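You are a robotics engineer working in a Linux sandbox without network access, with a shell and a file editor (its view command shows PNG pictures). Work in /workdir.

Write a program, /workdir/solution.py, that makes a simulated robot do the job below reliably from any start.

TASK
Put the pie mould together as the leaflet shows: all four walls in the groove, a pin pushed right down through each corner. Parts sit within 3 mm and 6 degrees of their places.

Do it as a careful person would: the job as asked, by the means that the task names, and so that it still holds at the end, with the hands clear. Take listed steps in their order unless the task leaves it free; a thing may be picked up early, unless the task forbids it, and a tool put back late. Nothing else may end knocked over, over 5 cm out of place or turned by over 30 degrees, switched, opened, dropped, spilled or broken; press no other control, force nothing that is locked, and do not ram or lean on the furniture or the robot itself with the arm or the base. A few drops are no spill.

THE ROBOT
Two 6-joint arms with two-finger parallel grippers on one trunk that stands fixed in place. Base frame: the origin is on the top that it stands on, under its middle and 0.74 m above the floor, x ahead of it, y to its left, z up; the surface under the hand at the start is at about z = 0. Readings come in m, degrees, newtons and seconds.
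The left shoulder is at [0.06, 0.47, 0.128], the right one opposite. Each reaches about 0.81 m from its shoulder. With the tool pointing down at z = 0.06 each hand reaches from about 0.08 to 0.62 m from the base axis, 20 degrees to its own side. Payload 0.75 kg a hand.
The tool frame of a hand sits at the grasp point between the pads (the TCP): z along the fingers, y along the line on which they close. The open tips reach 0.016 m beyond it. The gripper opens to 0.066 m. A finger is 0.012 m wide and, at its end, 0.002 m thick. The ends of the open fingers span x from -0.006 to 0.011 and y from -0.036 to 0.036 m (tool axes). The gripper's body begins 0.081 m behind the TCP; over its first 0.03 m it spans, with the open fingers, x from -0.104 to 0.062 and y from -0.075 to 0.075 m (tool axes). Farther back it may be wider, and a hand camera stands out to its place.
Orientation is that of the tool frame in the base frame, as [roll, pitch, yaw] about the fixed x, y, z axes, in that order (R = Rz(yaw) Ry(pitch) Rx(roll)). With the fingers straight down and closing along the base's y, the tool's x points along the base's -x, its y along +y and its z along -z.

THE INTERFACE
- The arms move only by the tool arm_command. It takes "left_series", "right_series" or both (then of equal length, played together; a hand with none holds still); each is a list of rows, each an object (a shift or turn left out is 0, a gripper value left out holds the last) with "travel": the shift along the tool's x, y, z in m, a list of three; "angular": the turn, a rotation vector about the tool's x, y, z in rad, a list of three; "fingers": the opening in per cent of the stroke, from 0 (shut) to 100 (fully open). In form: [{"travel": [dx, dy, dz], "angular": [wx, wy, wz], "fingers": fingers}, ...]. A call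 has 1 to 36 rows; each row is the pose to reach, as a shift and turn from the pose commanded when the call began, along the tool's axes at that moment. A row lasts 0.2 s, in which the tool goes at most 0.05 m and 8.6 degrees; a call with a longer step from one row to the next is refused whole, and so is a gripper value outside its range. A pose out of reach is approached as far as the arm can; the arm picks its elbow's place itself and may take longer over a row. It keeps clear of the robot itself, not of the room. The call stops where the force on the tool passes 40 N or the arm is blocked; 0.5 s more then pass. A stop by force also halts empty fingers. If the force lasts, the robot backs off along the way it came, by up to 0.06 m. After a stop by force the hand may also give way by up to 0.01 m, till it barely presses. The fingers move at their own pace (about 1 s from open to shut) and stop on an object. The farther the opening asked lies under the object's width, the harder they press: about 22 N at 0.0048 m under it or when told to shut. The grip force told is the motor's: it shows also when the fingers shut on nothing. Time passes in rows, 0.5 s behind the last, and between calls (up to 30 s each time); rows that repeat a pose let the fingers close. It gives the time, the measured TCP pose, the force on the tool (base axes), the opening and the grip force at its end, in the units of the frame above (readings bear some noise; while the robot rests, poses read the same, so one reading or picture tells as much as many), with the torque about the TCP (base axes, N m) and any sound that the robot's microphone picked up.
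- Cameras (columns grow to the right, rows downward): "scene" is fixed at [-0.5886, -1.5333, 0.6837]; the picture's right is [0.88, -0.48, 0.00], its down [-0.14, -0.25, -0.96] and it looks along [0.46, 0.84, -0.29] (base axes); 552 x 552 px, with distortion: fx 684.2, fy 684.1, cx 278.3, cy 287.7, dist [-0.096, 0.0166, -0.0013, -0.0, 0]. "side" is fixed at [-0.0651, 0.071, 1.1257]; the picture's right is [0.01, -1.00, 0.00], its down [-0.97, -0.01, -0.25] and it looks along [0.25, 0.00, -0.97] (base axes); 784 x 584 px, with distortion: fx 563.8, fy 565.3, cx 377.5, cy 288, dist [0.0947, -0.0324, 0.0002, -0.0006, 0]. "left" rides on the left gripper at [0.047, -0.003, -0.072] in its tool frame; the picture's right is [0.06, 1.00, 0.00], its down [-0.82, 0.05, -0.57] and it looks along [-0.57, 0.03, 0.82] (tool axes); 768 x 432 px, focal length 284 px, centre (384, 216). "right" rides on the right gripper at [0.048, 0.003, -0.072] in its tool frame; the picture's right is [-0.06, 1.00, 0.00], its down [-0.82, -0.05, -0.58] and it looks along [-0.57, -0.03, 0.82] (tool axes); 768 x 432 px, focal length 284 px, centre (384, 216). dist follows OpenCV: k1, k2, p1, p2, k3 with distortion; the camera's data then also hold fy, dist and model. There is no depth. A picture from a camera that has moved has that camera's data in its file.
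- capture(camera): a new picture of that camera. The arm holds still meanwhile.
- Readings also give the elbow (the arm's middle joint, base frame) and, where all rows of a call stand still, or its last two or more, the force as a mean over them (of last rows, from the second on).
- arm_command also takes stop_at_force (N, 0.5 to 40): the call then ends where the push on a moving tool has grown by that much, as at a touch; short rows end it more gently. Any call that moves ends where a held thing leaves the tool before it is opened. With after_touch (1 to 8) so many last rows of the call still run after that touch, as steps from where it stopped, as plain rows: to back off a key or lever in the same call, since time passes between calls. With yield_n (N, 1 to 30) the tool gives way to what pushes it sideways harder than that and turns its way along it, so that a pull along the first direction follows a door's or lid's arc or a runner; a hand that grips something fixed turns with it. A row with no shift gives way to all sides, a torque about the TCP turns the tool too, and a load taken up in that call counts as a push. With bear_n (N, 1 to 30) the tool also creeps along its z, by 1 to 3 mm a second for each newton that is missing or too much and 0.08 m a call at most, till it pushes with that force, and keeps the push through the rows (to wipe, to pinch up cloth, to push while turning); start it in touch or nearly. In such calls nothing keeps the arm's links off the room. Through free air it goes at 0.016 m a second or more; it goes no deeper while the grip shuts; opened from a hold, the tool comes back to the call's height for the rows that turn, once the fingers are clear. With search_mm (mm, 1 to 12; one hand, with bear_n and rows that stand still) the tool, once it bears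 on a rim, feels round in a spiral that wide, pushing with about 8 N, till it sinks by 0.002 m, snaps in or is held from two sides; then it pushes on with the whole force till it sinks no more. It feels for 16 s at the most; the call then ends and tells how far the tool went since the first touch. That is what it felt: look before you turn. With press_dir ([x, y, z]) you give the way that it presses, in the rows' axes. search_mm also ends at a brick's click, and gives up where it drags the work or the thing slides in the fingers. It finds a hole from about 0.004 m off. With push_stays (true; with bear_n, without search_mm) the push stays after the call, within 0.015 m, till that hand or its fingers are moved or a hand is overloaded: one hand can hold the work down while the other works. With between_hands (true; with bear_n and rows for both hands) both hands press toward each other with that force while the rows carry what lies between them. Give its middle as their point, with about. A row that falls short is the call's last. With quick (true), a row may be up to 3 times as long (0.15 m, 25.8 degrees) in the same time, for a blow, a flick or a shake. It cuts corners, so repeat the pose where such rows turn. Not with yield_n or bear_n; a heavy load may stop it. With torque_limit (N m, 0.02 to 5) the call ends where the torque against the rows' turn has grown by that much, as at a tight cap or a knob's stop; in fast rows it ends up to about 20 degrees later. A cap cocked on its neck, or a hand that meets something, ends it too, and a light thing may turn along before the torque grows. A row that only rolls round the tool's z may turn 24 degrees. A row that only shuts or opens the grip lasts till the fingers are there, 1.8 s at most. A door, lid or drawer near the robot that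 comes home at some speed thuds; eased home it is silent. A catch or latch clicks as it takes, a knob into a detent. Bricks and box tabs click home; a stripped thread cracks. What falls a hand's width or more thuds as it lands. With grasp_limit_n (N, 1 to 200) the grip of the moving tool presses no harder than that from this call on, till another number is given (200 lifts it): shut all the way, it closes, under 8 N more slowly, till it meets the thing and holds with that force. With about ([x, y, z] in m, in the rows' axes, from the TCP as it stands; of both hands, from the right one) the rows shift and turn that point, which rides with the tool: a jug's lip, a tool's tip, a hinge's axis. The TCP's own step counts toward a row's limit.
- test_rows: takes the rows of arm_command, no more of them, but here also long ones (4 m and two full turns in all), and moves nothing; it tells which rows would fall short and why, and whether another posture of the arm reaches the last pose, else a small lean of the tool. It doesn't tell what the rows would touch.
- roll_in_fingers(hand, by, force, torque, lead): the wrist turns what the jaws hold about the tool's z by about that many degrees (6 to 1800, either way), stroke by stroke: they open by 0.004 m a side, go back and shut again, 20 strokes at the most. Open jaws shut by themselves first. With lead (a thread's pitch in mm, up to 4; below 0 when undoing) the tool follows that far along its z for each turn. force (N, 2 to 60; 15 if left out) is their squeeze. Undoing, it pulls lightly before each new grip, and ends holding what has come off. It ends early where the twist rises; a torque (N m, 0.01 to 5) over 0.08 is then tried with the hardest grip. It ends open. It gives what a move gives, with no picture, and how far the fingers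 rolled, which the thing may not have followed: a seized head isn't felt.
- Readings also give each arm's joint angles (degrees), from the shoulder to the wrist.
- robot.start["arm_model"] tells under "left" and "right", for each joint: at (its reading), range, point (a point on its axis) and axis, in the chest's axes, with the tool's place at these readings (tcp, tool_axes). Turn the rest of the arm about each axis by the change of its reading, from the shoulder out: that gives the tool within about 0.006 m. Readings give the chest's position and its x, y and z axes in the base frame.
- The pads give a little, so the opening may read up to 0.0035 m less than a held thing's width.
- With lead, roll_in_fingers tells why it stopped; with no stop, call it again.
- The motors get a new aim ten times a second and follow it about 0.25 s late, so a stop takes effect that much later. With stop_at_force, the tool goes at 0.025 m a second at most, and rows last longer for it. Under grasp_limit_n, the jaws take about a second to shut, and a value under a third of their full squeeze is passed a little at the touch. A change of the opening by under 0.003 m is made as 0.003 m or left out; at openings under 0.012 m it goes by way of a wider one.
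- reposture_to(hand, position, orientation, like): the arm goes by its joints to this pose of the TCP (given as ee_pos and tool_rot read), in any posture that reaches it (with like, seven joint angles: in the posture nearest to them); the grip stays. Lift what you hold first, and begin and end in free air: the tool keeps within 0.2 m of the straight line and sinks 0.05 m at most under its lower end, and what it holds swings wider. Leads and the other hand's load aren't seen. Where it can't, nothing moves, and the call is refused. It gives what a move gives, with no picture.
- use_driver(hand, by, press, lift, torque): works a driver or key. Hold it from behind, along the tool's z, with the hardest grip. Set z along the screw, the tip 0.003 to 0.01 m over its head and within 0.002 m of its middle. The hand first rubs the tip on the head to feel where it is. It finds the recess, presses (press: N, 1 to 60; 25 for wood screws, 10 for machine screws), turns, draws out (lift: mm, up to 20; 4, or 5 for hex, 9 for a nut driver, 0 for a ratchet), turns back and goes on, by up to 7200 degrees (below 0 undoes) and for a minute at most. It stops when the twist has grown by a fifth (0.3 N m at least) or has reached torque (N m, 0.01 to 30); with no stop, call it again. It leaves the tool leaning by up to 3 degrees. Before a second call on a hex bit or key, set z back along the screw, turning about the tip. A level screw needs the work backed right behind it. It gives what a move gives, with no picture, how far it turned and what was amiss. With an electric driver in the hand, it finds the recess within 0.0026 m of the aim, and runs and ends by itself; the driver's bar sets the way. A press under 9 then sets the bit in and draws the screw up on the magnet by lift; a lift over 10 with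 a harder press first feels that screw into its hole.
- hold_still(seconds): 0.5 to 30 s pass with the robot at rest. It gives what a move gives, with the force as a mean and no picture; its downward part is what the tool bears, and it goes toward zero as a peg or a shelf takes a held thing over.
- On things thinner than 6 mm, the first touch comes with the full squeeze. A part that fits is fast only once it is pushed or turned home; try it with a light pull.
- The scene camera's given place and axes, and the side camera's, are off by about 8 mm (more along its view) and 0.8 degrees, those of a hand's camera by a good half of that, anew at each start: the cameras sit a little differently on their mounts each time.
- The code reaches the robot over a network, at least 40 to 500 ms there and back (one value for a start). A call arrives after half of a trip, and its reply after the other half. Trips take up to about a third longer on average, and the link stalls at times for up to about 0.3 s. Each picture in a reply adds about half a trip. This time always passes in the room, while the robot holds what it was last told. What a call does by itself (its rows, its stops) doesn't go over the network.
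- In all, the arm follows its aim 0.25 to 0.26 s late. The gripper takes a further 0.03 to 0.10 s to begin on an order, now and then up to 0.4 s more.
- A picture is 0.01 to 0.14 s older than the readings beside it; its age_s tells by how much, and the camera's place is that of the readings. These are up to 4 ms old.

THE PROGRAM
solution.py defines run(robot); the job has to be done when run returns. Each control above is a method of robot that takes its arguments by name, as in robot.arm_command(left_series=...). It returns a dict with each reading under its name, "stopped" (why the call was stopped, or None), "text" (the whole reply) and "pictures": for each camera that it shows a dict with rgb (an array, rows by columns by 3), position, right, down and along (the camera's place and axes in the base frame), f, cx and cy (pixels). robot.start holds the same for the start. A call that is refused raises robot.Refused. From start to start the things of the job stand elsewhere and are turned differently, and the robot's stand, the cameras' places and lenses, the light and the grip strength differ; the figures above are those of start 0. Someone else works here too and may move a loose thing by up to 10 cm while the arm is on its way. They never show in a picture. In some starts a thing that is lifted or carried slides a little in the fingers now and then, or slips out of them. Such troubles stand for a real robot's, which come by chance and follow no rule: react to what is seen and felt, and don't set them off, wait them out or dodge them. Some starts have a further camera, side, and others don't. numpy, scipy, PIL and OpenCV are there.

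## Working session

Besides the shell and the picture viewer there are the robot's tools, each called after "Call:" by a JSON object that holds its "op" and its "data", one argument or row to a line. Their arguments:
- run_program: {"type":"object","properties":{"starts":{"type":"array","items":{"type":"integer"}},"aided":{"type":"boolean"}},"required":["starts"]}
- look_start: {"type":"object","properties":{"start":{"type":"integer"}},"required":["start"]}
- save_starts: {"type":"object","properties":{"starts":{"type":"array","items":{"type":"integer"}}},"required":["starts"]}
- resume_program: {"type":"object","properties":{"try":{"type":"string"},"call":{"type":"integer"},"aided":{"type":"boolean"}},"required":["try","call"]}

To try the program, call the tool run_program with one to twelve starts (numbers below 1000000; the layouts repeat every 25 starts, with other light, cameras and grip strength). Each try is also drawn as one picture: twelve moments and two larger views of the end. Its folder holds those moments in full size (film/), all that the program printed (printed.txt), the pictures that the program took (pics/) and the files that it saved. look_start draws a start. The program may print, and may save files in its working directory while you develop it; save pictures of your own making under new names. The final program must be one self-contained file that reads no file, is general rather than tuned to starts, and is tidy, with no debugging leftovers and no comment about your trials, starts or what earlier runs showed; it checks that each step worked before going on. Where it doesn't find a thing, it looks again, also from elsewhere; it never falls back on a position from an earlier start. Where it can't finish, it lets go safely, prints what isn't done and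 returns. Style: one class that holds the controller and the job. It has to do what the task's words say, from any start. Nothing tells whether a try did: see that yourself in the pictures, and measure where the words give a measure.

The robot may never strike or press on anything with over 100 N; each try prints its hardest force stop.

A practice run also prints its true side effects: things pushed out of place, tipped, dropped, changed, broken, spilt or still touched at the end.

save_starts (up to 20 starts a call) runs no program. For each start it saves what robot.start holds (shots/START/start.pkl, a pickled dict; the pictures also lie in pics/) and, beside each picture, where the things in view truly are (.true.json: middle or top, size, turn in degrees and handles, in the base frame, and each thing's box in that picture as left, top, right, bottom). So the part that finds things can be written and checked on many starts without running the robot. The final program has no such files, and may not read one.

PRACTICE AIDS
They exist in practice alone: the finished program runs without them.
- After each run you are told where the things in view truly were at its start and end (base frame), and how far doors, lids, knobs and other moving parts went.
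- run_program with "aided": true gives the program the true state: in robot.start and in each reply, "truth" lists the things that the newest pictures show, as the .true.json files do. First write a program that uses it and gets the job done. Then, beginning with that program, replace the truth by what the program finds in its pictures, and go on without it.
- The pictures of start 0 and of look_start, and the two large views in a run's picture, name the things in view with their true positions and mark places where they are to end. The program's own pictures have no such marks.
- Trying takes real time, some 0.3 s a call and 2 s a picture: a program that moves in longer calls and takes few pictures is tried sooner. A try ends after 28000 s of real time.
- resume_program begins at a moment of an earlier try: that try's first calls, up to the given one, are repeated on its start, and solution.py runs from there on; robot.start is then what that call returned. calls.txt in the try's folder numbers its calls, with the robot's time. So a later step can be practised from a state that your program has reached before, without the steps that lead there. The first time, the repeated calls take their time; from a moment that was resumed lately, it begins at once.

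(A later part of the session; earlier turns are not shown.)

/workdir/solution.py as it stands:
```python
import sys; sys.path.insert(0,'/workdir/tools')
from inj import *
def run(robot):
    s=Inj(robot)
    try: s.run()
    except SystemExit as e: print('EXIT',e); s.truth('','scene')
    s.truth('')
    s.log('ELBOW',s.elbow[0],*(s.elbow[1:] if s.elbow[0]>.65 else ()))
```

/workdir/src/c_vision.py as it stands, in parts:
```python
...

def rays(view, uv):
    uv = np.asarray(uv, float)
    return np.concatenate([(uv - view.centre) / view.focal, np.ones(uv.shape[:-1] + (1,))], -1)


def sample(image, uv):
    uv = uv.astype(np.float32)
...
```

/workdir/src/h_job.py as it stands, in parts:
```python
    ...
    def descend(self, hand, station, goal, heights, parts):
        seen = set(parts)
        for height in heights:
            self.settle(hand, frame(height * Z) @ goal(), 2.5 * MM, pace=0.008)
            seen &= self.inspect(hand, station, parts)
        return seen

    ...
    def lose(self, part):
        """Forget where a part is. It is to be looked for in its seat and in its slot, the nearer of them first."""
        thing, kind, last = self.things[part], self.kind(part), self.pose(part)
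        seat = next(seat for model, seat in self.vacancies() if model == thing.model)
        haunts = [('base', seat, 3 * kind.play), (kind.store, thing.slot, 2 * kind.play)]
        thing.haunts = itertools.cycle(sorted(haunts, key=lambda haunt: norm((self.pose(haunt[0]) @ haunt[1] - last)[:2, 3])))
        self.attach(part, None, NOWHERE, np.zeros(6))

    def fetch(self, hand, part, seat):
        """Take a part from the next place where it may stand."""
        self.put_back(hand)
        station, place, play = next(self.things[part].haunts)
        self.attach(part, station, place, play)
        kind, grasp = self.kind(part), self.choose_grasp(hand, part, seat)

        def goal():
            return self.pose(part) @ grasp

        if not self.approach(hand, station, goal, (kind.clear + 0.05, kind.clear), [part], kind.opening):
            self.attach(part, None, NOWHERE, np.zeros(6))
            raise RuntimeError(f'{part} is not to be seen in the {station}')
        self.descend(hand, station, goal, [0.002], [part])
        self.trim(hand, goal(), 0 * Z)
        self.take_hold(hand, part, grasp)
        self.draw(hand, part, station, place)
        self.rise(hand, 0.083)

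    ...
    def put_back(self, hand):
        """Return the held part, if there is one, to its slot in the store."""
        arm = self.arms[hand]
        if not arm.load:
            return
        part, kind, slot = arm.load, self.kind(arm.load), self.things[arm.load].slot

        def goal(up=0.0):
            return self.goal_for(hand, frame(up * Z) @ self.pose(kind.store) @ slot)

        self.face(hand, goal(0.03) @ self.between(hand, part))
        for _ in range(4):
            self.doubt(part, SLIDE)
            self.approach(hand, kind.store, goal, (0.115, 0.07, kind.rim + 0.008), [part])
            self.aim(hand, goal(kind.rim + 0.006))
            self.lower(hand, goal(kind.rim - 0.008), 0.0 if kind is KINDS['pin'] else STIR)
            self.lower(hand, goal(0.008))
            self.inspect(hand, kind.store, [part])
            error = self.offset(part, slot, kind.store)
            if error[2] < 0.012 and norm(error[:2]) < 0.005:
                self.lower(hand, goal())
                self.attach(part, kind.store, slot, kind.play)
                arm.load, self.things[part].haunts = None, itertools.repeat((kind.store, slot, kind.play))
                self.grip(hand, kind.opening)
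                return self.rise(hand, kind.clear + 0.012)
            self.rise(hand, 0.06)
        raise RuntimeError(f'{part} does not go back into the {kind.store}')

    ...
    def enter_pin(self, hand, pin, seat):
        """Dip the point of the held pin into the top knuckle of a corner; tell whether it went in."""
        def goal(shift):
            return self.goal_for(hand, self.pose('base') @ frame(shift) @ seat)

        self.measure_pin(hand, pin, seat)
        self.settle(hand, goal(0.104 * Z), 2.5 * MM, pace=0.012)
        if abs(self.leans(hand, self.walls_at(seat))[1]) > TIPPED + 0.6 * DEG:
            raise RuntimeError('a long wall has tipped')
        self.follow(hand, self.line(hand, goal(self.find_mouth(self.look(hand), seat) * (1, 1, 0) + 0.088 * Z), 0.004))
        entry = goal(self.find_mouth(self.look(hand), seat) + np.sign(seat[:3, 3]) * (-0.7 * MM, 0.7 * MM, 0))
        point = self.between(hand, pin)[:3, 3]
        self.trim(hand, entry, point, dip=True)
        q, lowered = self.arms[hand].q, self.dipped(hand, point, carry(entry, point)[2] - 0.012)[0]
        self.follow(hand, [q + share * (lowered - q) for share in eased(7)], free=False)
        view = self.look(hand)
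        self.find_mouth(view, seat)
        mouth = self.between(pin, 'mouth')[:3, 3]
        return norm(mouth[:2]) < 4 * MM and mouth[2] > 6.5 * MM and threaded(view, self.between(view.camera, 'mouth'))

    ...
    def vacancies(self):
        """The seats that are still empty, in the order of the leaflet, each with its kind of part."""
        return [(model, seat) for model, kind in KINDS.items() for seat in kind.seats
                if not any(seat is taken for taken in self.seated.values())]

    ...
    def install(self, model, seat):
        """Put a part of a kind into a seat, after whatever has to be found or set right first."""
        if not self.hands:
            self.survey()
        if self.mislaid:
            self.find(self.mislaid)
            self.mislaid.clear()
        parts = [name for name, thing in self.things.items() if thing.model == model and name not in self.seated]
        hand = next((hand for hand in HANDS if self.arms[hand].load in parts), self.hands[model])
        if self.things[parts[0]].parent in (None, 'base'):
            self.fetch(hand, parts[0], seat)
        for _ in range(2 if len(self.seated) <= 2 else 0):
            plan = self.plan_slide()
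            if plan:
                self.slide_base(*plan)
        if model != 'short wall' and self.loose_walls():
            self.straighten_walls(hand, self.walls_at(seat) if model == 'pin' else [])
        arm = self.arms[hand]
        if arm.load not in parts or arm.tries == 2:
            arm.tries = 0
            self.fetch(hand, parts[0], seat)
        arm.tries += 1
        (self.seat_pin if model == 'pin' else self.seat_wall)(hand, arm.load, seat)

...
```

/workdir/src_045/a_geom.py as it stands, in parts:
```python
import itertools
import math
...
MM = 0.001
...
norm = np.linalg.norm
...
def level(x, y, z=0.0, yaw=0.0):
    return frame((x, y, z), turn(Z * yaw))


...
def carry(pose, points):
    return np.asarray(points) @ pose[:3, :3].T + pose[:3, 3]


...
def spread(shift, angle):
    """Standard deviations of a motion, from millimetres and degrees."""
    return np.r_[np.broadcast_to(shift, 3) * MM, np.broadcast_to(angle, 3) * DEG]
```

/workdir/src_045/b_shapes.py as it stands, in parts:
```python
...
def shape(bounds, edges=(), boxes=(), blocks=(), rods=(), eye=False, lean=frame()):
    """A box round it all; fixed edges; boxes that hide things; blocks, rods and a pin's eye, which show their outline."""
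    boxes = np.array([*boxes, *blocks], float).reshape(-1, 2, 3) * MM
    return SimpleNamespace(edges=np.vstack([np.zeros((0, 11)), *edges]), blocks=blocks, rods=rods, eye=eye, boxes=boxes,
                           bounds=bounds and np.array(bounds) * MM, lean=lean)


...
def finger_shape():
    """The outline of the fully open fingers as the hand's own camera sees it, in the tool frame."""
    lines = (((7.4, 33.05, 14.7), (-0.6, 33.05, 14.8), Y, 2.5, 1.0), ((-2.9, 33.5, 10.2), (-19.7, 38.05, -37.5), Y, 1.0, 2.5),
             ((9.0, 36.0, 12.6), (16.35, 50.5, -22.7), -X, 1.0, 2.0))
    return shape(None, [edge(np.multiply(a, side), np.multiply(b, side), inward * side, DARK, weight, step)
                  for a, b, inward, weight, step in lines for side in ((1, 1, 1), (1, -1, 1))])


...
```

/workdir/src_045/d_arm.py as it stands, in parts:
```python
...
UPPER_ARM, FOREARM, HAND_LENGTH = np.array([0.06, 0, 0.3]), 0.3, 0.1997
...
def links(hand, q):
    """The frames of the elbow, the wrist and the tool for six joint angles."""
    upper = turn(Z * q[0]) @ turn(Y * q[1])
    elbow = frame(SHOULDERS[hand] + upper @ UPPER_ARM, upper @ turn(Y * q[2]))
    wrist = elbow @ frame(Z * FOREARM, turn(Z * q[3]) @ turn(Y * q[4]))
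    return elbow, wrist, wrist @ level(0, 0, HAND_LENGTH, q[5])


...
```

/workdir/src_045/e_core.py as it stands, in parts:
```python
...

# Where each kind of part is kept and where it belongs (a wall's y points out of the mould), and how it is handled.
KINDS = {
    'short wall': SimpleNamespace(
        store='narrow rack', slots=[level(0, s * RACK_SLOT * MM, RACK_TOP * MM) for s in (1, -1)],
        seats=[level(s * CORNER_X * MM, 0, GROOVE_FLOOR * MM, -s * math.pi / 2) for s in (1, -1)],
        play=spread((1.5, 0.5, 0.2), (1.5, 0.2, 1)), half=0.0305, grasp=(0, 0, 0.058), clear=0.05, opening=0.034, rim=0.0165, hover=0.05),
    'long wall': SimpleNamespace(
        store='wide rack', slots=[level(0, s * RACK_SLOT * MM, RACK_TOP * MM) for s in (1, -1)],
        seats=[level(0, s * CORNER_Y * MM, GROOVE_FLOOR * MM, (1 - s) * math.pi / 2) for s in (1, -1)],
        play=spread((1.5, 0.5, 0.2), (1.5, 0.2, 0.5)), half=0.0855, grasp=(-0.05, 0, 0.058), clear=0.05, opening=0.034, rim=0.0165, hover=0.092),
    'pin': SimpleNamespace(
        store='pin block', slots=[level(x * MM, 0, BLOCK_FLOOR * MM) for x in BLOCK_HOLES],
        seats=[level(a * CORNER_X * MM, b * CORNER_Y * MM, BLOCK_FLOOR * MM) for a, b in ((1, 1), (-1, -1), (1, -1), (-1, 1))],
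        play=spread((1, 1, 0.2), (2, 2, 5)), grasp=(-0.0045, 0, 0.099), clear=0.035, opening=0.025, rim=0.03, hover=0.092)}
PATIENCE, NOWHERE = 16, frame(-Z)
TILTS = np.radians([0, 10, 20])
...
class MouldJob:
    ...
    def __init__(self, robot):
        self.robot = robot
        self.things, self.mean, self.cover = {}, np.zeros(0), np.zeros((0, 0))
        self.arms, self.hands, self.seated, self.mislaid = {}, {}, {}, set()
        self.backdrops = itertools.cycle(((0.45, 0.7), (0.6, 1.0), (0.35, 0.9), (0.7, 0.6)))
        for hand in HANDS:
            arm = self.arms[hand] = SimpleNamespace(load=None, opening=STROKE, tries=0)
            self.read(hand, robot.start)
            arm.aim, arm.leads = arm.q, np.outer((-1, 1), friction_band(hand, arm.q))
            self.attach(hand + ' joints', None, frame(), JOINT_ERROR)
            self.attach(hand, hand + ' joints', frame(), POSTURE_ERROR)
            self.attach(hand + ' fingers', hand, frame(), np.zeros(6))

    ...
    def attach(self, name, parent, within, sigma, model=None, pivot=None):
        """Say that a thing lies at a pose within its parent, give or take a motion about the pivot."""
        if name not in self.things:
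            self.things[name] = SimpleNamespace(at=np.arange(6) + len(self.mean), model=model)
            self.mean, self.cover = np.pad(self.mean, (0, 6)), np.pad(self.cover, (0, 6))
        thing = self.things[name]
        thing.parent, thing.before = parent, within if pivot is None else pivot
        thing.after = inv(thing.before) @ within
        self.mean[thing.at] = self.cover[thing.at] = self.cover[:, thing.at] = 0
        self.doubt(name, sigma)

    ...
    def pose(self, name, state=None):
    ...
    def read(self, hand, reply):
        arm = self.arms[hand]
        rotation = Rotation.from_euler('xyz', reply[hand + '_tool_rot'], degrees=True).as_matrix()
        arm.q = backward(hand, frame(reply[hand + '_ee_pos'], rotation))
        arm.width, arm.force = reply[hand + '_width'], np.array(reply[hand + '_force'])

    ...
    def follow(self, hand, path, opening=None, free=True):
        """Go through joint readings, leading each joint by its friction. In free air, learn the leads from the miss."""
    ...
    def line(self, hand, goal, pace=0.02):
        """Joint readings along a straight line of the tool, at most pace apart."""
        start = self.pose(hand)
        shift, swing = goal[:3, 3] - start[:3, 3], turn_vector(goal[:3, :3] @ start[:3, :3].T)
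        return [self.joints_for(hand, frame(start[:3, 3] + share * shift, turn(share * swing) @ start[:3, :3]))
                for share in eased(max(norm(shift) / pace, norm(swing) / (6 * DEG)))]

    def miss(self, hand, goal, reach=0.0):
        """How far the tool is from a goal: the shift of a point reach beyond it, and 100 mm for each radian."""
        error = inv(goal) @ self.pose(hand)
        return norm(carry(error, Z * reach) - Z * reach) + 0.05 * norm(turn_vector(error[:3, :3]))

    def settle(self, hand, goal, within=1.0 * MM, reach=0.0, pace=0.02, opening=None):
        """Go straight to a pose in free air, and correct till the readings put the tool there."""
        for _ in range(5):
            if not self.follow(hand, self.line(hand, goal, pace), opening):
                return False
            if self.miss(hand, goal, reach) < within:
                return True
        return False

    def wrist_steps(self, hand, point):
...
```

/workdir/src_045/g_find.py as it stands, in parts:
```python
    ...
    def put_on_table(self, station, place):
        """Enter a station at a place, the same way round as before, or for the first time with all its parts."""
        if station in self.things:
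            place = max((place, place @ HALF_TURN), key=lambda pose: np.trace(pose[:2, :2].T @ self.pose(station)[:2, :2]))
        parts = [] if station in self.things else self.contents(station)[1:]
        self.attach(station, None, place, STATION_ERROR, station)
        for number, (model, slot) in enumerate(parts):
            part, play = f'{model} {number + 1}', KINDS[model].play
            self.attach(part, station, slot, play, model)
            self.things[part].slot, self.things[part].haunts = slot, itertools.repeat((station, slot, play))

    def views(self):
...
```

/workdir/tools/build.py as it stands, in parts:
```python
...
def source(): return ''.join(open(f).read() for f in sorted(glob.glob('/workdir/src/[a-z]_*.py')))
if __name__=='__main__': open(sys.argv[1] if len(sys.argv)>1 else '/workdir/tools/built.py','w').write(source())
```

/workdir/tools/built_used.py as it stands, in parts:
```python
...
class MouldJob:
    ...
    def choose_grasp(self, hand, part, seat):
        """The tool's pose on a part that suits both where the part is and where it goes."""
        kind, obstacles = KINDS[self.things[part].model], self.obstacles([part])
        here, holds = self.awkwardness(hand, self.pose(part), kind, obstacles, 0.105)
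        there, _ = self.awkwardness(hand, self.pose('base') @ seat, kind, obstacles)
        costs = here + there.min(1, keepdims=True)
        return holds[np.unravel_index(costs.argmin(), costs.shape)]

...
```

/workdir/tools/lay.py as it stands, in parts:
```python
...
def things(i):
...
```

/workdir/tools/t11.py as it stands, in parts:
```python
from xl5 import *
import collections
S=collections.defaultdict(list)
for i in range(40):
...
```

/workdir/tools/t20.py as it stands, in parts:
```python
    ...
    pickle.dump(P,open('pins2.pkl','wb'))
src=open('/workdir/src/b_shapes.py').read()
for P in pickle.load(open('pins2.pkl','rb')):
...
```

```bash
cd /workdir && sed -n 1,44p src/d_arm.py; python - <<'E'
import sys; sys.path.insert(0,'/workdir/tools'); from sub import sub
sub('src/h_job.py',('''        parts = [name for name, thing in self.things.items() if thing.model == model and name not in self.seated]
''','''        parts = sorted((name for name, thing in self.things.items() if thing.model == model and name not in self.seated),
                       key=lambda name: self.misses[name] // 3)
'''),('''            self.attach(part, None, NOWHERE, np.zeros(6))
            raise RuntimeError(f'{part} is not to be seen in the {station}')''','''            self.attach(part, None, NOWHERE, np.zeros(6))
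            self.misses[part] += 1
            raise RuntimeError(f'{part} is not to be seen in the {station}')'''))
sub('src/e_core.py',('''self.arms, self.hands, self.seated, self.mislaid = {}, {}, {}, set()''','''self.arms, self.hands, self.seated, self.mislaid, self.misses = {}, {}, {}, set(), collections.Counter()'''))
sub('src/a_geom.py',('import itertools','import collections\nimport itertools'))
E
cat tools/build.py; python tools/build.py /tmp/s.py; head -30 /tmp/s.py; awk 'length>132{print FILENAME": "FNR": "length}' src/*.py | wc -l; awk 'length>140{print FILENAME": "FNR": "length}' src/*.py; python - <<'E'
import re,collections
s=open('/tmp/s.py').read()
c=collections.Counter(re.findall(r'[A-Za-z_]\w+',s))
defs=re.findall(r'def (\w+)',s)+[w for l in re.findall(r'^([A-Z_, ]+) =',s,re.M) for w in re.findall(r'\w+',l)]
print([d for d in defs if c[d]<2 and len(d)>1])
E
```

```text
# ---------------------------------------------------------------- the arms

SHOULDERS = {'left': np.array([0.06, 0.47, 0.128]), 'right': np.array([0.06, -0.47, 0.128])}
UPPER_ARM, FOREARM, HAND_LENGTH = np.array([0.06, 0, 0.3]), 0.3, 0.1997
JOINT_LIMITS = np.radians([(-175, -104, 2, -175, -105, -175), (175, 70, 178, 175, 126, 175)])


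def links(hand, q):
    """The frames of the elbow, the wrist and the tool for six joint angles."""
    upper = turn(Z * q[0]) @ turn(Y * q[1])
    elbow = frame(SHOULDERS[hand] + upper @ UPPER_ARM, upper @ turn(Y * q[2]))
    wrist = elbow @ frame(Z * FOREARM, turn(Z * q[3]) @ turn(Y * q[4]))
    return elbow, wrist, wrist @ level(0, 0, HAND_LENGTH, q[5])


def forward(hand, q):
    return links(hand, q)[2]


def backward(hand, pose):
    """The joint angles for a tool pose, elbow up and wrist bent down; the nearest stretch if it is out of reach."""
    wrist = pose[:3, 3] - HAND_LENGTH * pose[:3, 2] - SHOULDERS[hand]
    span, upper, crook = norm(wrist), norm(UPPER_ARM), math.atan2(UPPER_ARM[0], UPPER_ARM[2])
    bend = math.acos(np.clip((span ** 2 - upper ** 2 - FOREARM ** 2) / (2 * upper * FOREARM), -1, 1))
    lean = math.atan2(norm(wrist[:2]), wrist[2]) - math.atan2(FOREARM * math.sin(bend), upper + FOREARM * math.cos(bend))
    waist = math.atan2(wrist[1], wrist[0])
    rest = (turn(Z * waist) @ turn(Y * (lean + bend))).T @ pose[:3, :3]
    return np.array([waist, lean - crook, bend + crook, math.atan2(rest[1, 2], rest[0, 2]),
                     math.acos(np.clip(rest[2, 2], -1, 1)), math.atan2(rest[2, 1], -rest[2, 0])])


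def friction_band(hand, q):
    """How far each joint's aim may differ from its angle before it moves; the shoulder's grows with the reach."""
    reach = norm((forward(hand, q)[:3, 3] - SHOULDERS[hand])[:2])
    return np.radians([0.25, 0.05 + 1.25 * reach, 0.45, 0.08, 0.06, 0.2])


def eased(steps):
    """Shares of a way in about that many even steps, with a gentle end."""
    sizes = np.r_[np.ones(int(steps) + 1), 0.6, 0.25]
    return np.cumsum(sizes) / sizes.sum()

import glob,sys
def source(): return ''.join(open(f).read() for f in sorted(glob.glob('/workdir/src/[a-z]_*.py')))
if __name__=='__main__': open(sys.argv[1] if len(sys.argv)>1 else '/workdir/tools/built.py','w').write(source())
import collections
import itertools
import math
from types import SimpleNamespace

import cv2
import numpy as np
from scipy.spatial.transform import Rotation

MM = 0.001
DEG = math.pi / 180
X, Y, Z = np.eye(3)
inv = np.linalg.inv
norm = np.linalg.norm


# ---------------------------------------------------------------- rigid motions

def turn(vector):
    return cv2.Rodrigues(np.asarray(vector, float))[0]


def turn_vector(rotation):
    return Rotation.from_matrix(rotation).as_rotvec()


def frame(position=(0, 0, 0), rotation=np.eye(3)):
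    pose = np.eye(4)
    pose[:3, :3], pose[:3, 3] = rotation, position
    return pose
13
src/e_core.py: 29: 145
['rays', '__init__', 'JOINT_LIMITS']
```

```bash
cd /workdir && python - <<'E'
import sys; sys.path.insert(0,'/workdir/tools'); from sub import sub
sub('src/h_job.py',
('''        seat = next(seat for model, seat in self.vacancies() if model == thing.model)
        haunts = [('base', seat, 3 * kind.play), (kind.store, thing.slot, 2 * kind.play)]
        thing.haunts = itertools.cycle(sorted(haunts, key=lambda haunt: norm((self.pose(haunt[0]) @ haunt[1] - last)[:2, 3])))
''','''        places = {'base': next(seat for model, seat in self.vacancies() if model == thing.model), kind.store: thing.slot}
        thing.haunts = itertools.cycle(sorted(places, key=lambda name: norm((self.pose(name) @ places[name] - last)[:2, 3])))
'''),
('''        station, place, play = next(self.things[part].haunts)
        self.attach(part, station, place, play)
        kind, grasp = self.kind(part), self.choose_grasp(hand, part, seat)
''','''        thing, kind = self.things[part], self.kind(part)
        station = next(thing.haunts) if thing.haunts else kind.store
        place, looseness = (seat, 3) if station == 'base' else (thing.slot, 2 if thing.haunts else 1)
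        self.attach(part, station, place, looseness * kind.play)
        grasp = self.choose_grasp(hand, part, seat)
'''),
('''            self.misses[part] += 1
''','''            thing.misses += 1
'''),
('''self.misses[name] // 3''','''self.things[name].misses // 3'''),
('''                arm.load, self.things[part].haunts = None, itertools.repeat((kind.store, slot, kind.play))
''','''                arm.load = self.things[part].haunts = None
'''))
sub('src/e_core.py',('''self.arms, self.hands, self.seated, self.mislaid, self.misses = {}, {}, {}, set(), collections.Counter()''','''self.arms, self.hands, self.seated, self.mislaid = {}, {}, {}, set()'''),
('''SimpleNamespace(at=np.arange(6) + len(self.mean), model=model)''','''SimpleNamespace(at=np.arange(6) + len(self.mean), model=model, haunts=None, misses=0)'''),
('''        play=spread((1.5, 0.5, 0.2), (1.5, 0.2, 1)), half=0.0305, grasp=(0, 0, 0.058), clear=0.05, opening=0.034, rim=0.0165, hover=0.05),''',
'''        play=spread((1.5, 0.5, 0.2), (1.5, 0.2, 1)), half=0.0305,
        grasp=(0, 0, 0.058), clear=0.05, opening=0.034, rim=0.0165, hover=0.05),'''),
('''        play=spread((1.5, 0.5, 0.2), (1.5, 0.2, 0.5)), half=0.0855, grasp=(-0.05, 0, 0.058), clear=0.05, opening=0.034, rim=0.0165, hover=0.092),''',
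'''        play=spread((1.5, 0.5, 0.2), (1.5, 0.2, 0.5)), half=0.0855,
        grasp=(-0.05, 0, 0.058), clear=0.05, opening=0.034, rim=0.0165, hover=0.092),'''),
('''        play=spread((1, 1, 0.2), (2, 2, 5)), grasp=''','''        play=spread((1, 1, 0.2), (2, 2, 5)),
        grasp='''),
('''# Where each kind of part is kept and where it belongs (a wall's y points out of the mould), and how it is handled.
''','''# For each kind of part: its store with its slots, its seats in the base (a wall's y points out of the mould), its play in a
# slot and half its length; the point that is gripped, the rise that frees the fingers of it, their opening round it, the
# depth of its slot, and the height at which it is carried in over its seat.
'''))
sub('src/g_find.py',('''            part, play = f'{model} {number + 1}', KINDS[model].play
            self.attach(part, station, slot, play, model)
            self.things[part].slot, self.things[part].haunts = slot, itertools.repeat((station, slot, play))
''','''            part = f'{model} {number + 1}'
            self.attach(part, station, slot, KINDS[model].play, model)
            self.things[part].slot = slot
'''))
sub('src/a_geom.py',('import collections\nimport itertools','''"""Put the pie mould together: the short walls, then the long walls into the base's groove, then a pin through each corner.

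The arms' readings are off by more than the parts' play, so every move is aimed by the hand cameras: edge models of the things
are fitted to the pictures, and one Kalman estimate holds the poses of all things together with the errors of the arms.
Poses are 4 x 4 matrices in metres; a motion is six numbers, a shift and a rotation vector."""

import itertools'''))
sub('src/d_arm.py',('''JOINT_LIMITS = np.radians([(-175, -104, 2, -175, -105, -175), (175, 70, 178, 175, 126, 175)])
''',''),('''def links(hand, q):
    """The frames of the elbow, the wrist and the tool for six joint angles."""''','''def forward(hand, q):
    """The tool's pose for six joint angles."""'''),('''    return elbow, wrist, wrist @ level(0, 0, HAND_LENGTH, q[5])


def forward(hand, q):
    return links(hand, q)[2]
''','''    return wrist @ level(0, 0, HAND_LENGTH, q[5])
'''))
sub('src/c_vision.py',('''def rays(view, uv):
    uv = np.asarray(uv, float)
    return np.concatenate([(uv - view.centre) / view.focal, np.ones(uv.shape[:-1] + (1,))], -1)


''',''))
sub('src/e_core.py',('''the shift of a point reach beyond it, and 100 mm for each radian''','''its shift, and 50 mm for each radian'''),
('''    def miss(self, hand, goal, reach=0.0):''','''    def miss(self, hand, goal):'''),
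('''        return norm(carry(error, Z * reach) - Z * reach) + 0.05''','''        return norm(error[:3, 3]) + 0.05'''),
('''    def settle(self, hand, goal, within=1.0 * MM, reach=0.0, pace=0.02, opening=None):
        """Go straight to a pose in free air, and correct till the readings put the tool there."""
        for _ in range(5):
            if not self.follow(hand, self.line(hand, goal, pace), opening):
                return False
            if self.miss(hand, goal, reach) < within:
                return True
        return False
''','''    def settle(self, hand, goal, pace):
        """Go straight to a pose in free air, and correct till the readings put the tool there."""
        for _ in range(5):
            if not self.follow(hand, self.line(hand, goal, pace)) or self.miss(hand, goal) < 2.5 * MM:
                break
'''))
sub('src/h_job.py',('goal(), 2.5 * MM, pace=0.008)','goal(), 0.008)'),('goal(0.104 * Z), 2.5 * MM, pace=0.012)','goal(0.104 * Z), 0.012)'))
sub('src/b_shapes.py',('''step)
                  for a, b, inward''','''step)
                        for a, b, inward'''))
E
grep -n "settle(\|haunts\|links(" src/*.py tools/xl5.py tools/inj.py | cut -c1-150; cat tools/inj.py; python tools/build.py solution.py && python -c "import solution" && wc -l solution.py; awk 'length>132{print FNR": "length}' solution.py | tr '\n' ' '
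```

```text
src/e_core.py:71:            self.things[name] = SimpleNamespace(at=np.arange(6) + len(self.mean), model=model, haunts=None, misses=0)
src/e_core.py:231:    def settle(self, hand, goal, pace):
src/h_job.py:42:            self.settle(hand, frame(height * Z) @ goal(), 0.008)
src/h_job.py:64:        thing.haunts = itertools.cycle(sorted(places, key=lambda name: norm((self.pose(name) @ places[name] - last)[:2, 3])))
src/h_job.py:71:        station = next(thing.haunts) if thing.haunts else kind.store
src/h_job.py:72:        place, looseness = (seat, 3) if station == 'base' else (thing.slot, 2 if thing.haunts else 1)
src/h_job.py:159:                arm.load = self.things[part].haunts = None
src/h_job.py:335:        self.settle(hand, goal(0.104 * Z), 0.012)
from xl5 import *
PLAN=json.load(open('/workdir/tools/inject.json'))
class Inj(Dev):
    def __init__(s,robot):
        Dev.__init__(s,robot); s.todo=list(PLAN.get(os.getcwd().split('start')[-1],[]))
        if s.due('noside'): s.robot.start=dict(s.robot.start,pictures={k:v for k,v in s.robot.start['pictures'].items() if k!='side'})
    def due(s,k):
        if k in s.todo: s.todo.remove(k); s.log('INJECT',k); return True
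    def fumble(s,hand):
        A=s.arms[hand]; load,A.load=A.load,None
        s.grip(hand,.02); s.rise(hand,.05); s.grip(hand,0); A.load=load; s.grip(hand,0)
    def lower(s,hand,*a,**k):
        Dev.lower(s,hand,*a,**k)
        if s.step in('seat_wall','seat_pin') and s.due('fumble '+s.arms[hand].load): s.fumble(hand)
    def check_pin(s,hand,pin):
        Dev.check_pin(s,hand,pin)
        if s.due('redo '+pin): del s.seated[pin]; s.lose(pin); raise RuntimeError('injected')
    def install(s,model,seat):
        if s.hands and 'quit' in s.todo:
            h=s.hands[model]
            if not s.arms[h].load: s.fetch(h,model+' 2',seat)
            raise RuntimeError('quit')
        Dev.install(s,model,seat)
    def put_back(s,hand):
        if s.arms[hand].load and s.due('noput'): raise RuntimeError('noput')
        Dev.put_back(s,hand)
1518 solution.py
431: 134 435: 133 912: 140 913: 137 915: 136 919: 139 938: 134 991: 135 1015: 134 1046: 133 1153: 140 
```

Call:
{"op": "run_program", "data": {
  "starts": [134]
}}

```text
start 134: the program ran to its end; ended at 842 s after 446 calls; force stops 0; side effects: none; picture: runs/048_start134/film.png
truly, at the start (base frame, m): mould base middle [0.129, -0.018, 0.007], turned -97.0 degrees; short mould wall middle [0.222, -0.275, 0.052], turned -99.0 degrees; long mould wall middle [0.111, 0.23, 0.052], turned -56.0 degrees; short mould wall middle [0.281, -0.285, 0.052], turned -99.0 degrees; long mould wall middle [0.161, 0.263, 0.052], turned -56.0 degrees; corner pin middle [0.089, -0.19, 0.058], turned -112.0 degrees; corner pin middle [0.07, -0.231, 0.058], turned -112.0 degrees; corner pin middle [0.053, -0.272, 0.058], turned -112.0 degrees; corner pin middle [0.035, -0.317, 0.058], turned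 -112.0 degrees; narrow rack middle [0.252, -0.28, 0.015], turned -99.0 degrees; leaflet middle [0.475, -0.05, 0.133], turned -102.0 degrees; wide rack middle [0.136, 0.247, 0.015], turned -56.0 degrees; pin block middle [0.062, -0.253, 0.018], turned -112.0 degrees
truly, at the end (base frame, m): mould base middle [0.145, -0.045, 0.007], turned -98.0 degrees; short mould wall middle [0.157, 0.047, 0.044], turned 172.0 degrees; long mould wall middle [0.109, -0.039, 0.044], turned -98.0 degrees; short mould wall middle [0.133, -0.136, 0.044], turned 171.0 degrees; long mould wall middle [0.182, -0.05, 0.044], turned -98.0 degrees; corner pin middle [0.097, -0.13, 0.058], turned -98.0 degrees; corner pin middle [0.193, 0.041, 0.058], turned -97.0 degrees; corner pin middle [0.169, -0.14, 0.058], turned -98.0 degrees; corner pin middle [0.121, 0.052, 0.058], turned 82.0 degrees; narrow rack middle [0.249, -0.28, 0.015], turned -100.0 degrees; wide rack middle [0.138, 0.248, 0.015], turned -56.0 degrees; pin block middle [0.063, -0.255, 0.018], turned -112.0 degrees
The mould is together.
```

```bash
cd /workdir && cp solution.py solution_048.py && cp -r src src_048 && ls runs/048_start134 && cat runs/048_start134/printed.txt | tail -5 && ls runs/048_start134/film | head -30 && tail -3 runs/048_start134/calls.txt | cut -c1-200
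```

```text
calls.txt
film
film.png
pics
printed.txt
solution.py
The mould is together.
00_0s.png
01_44s.png
02_73s.png
03_121s.png
04_152s.png
05_199s.png
06_252s.png
07_317s.png
08_399s.png
09_562s.png
10_698s.png
11_842s.png
444 833.5 s capture
445 834.0 s capture
446 842.3 s arm_command
```

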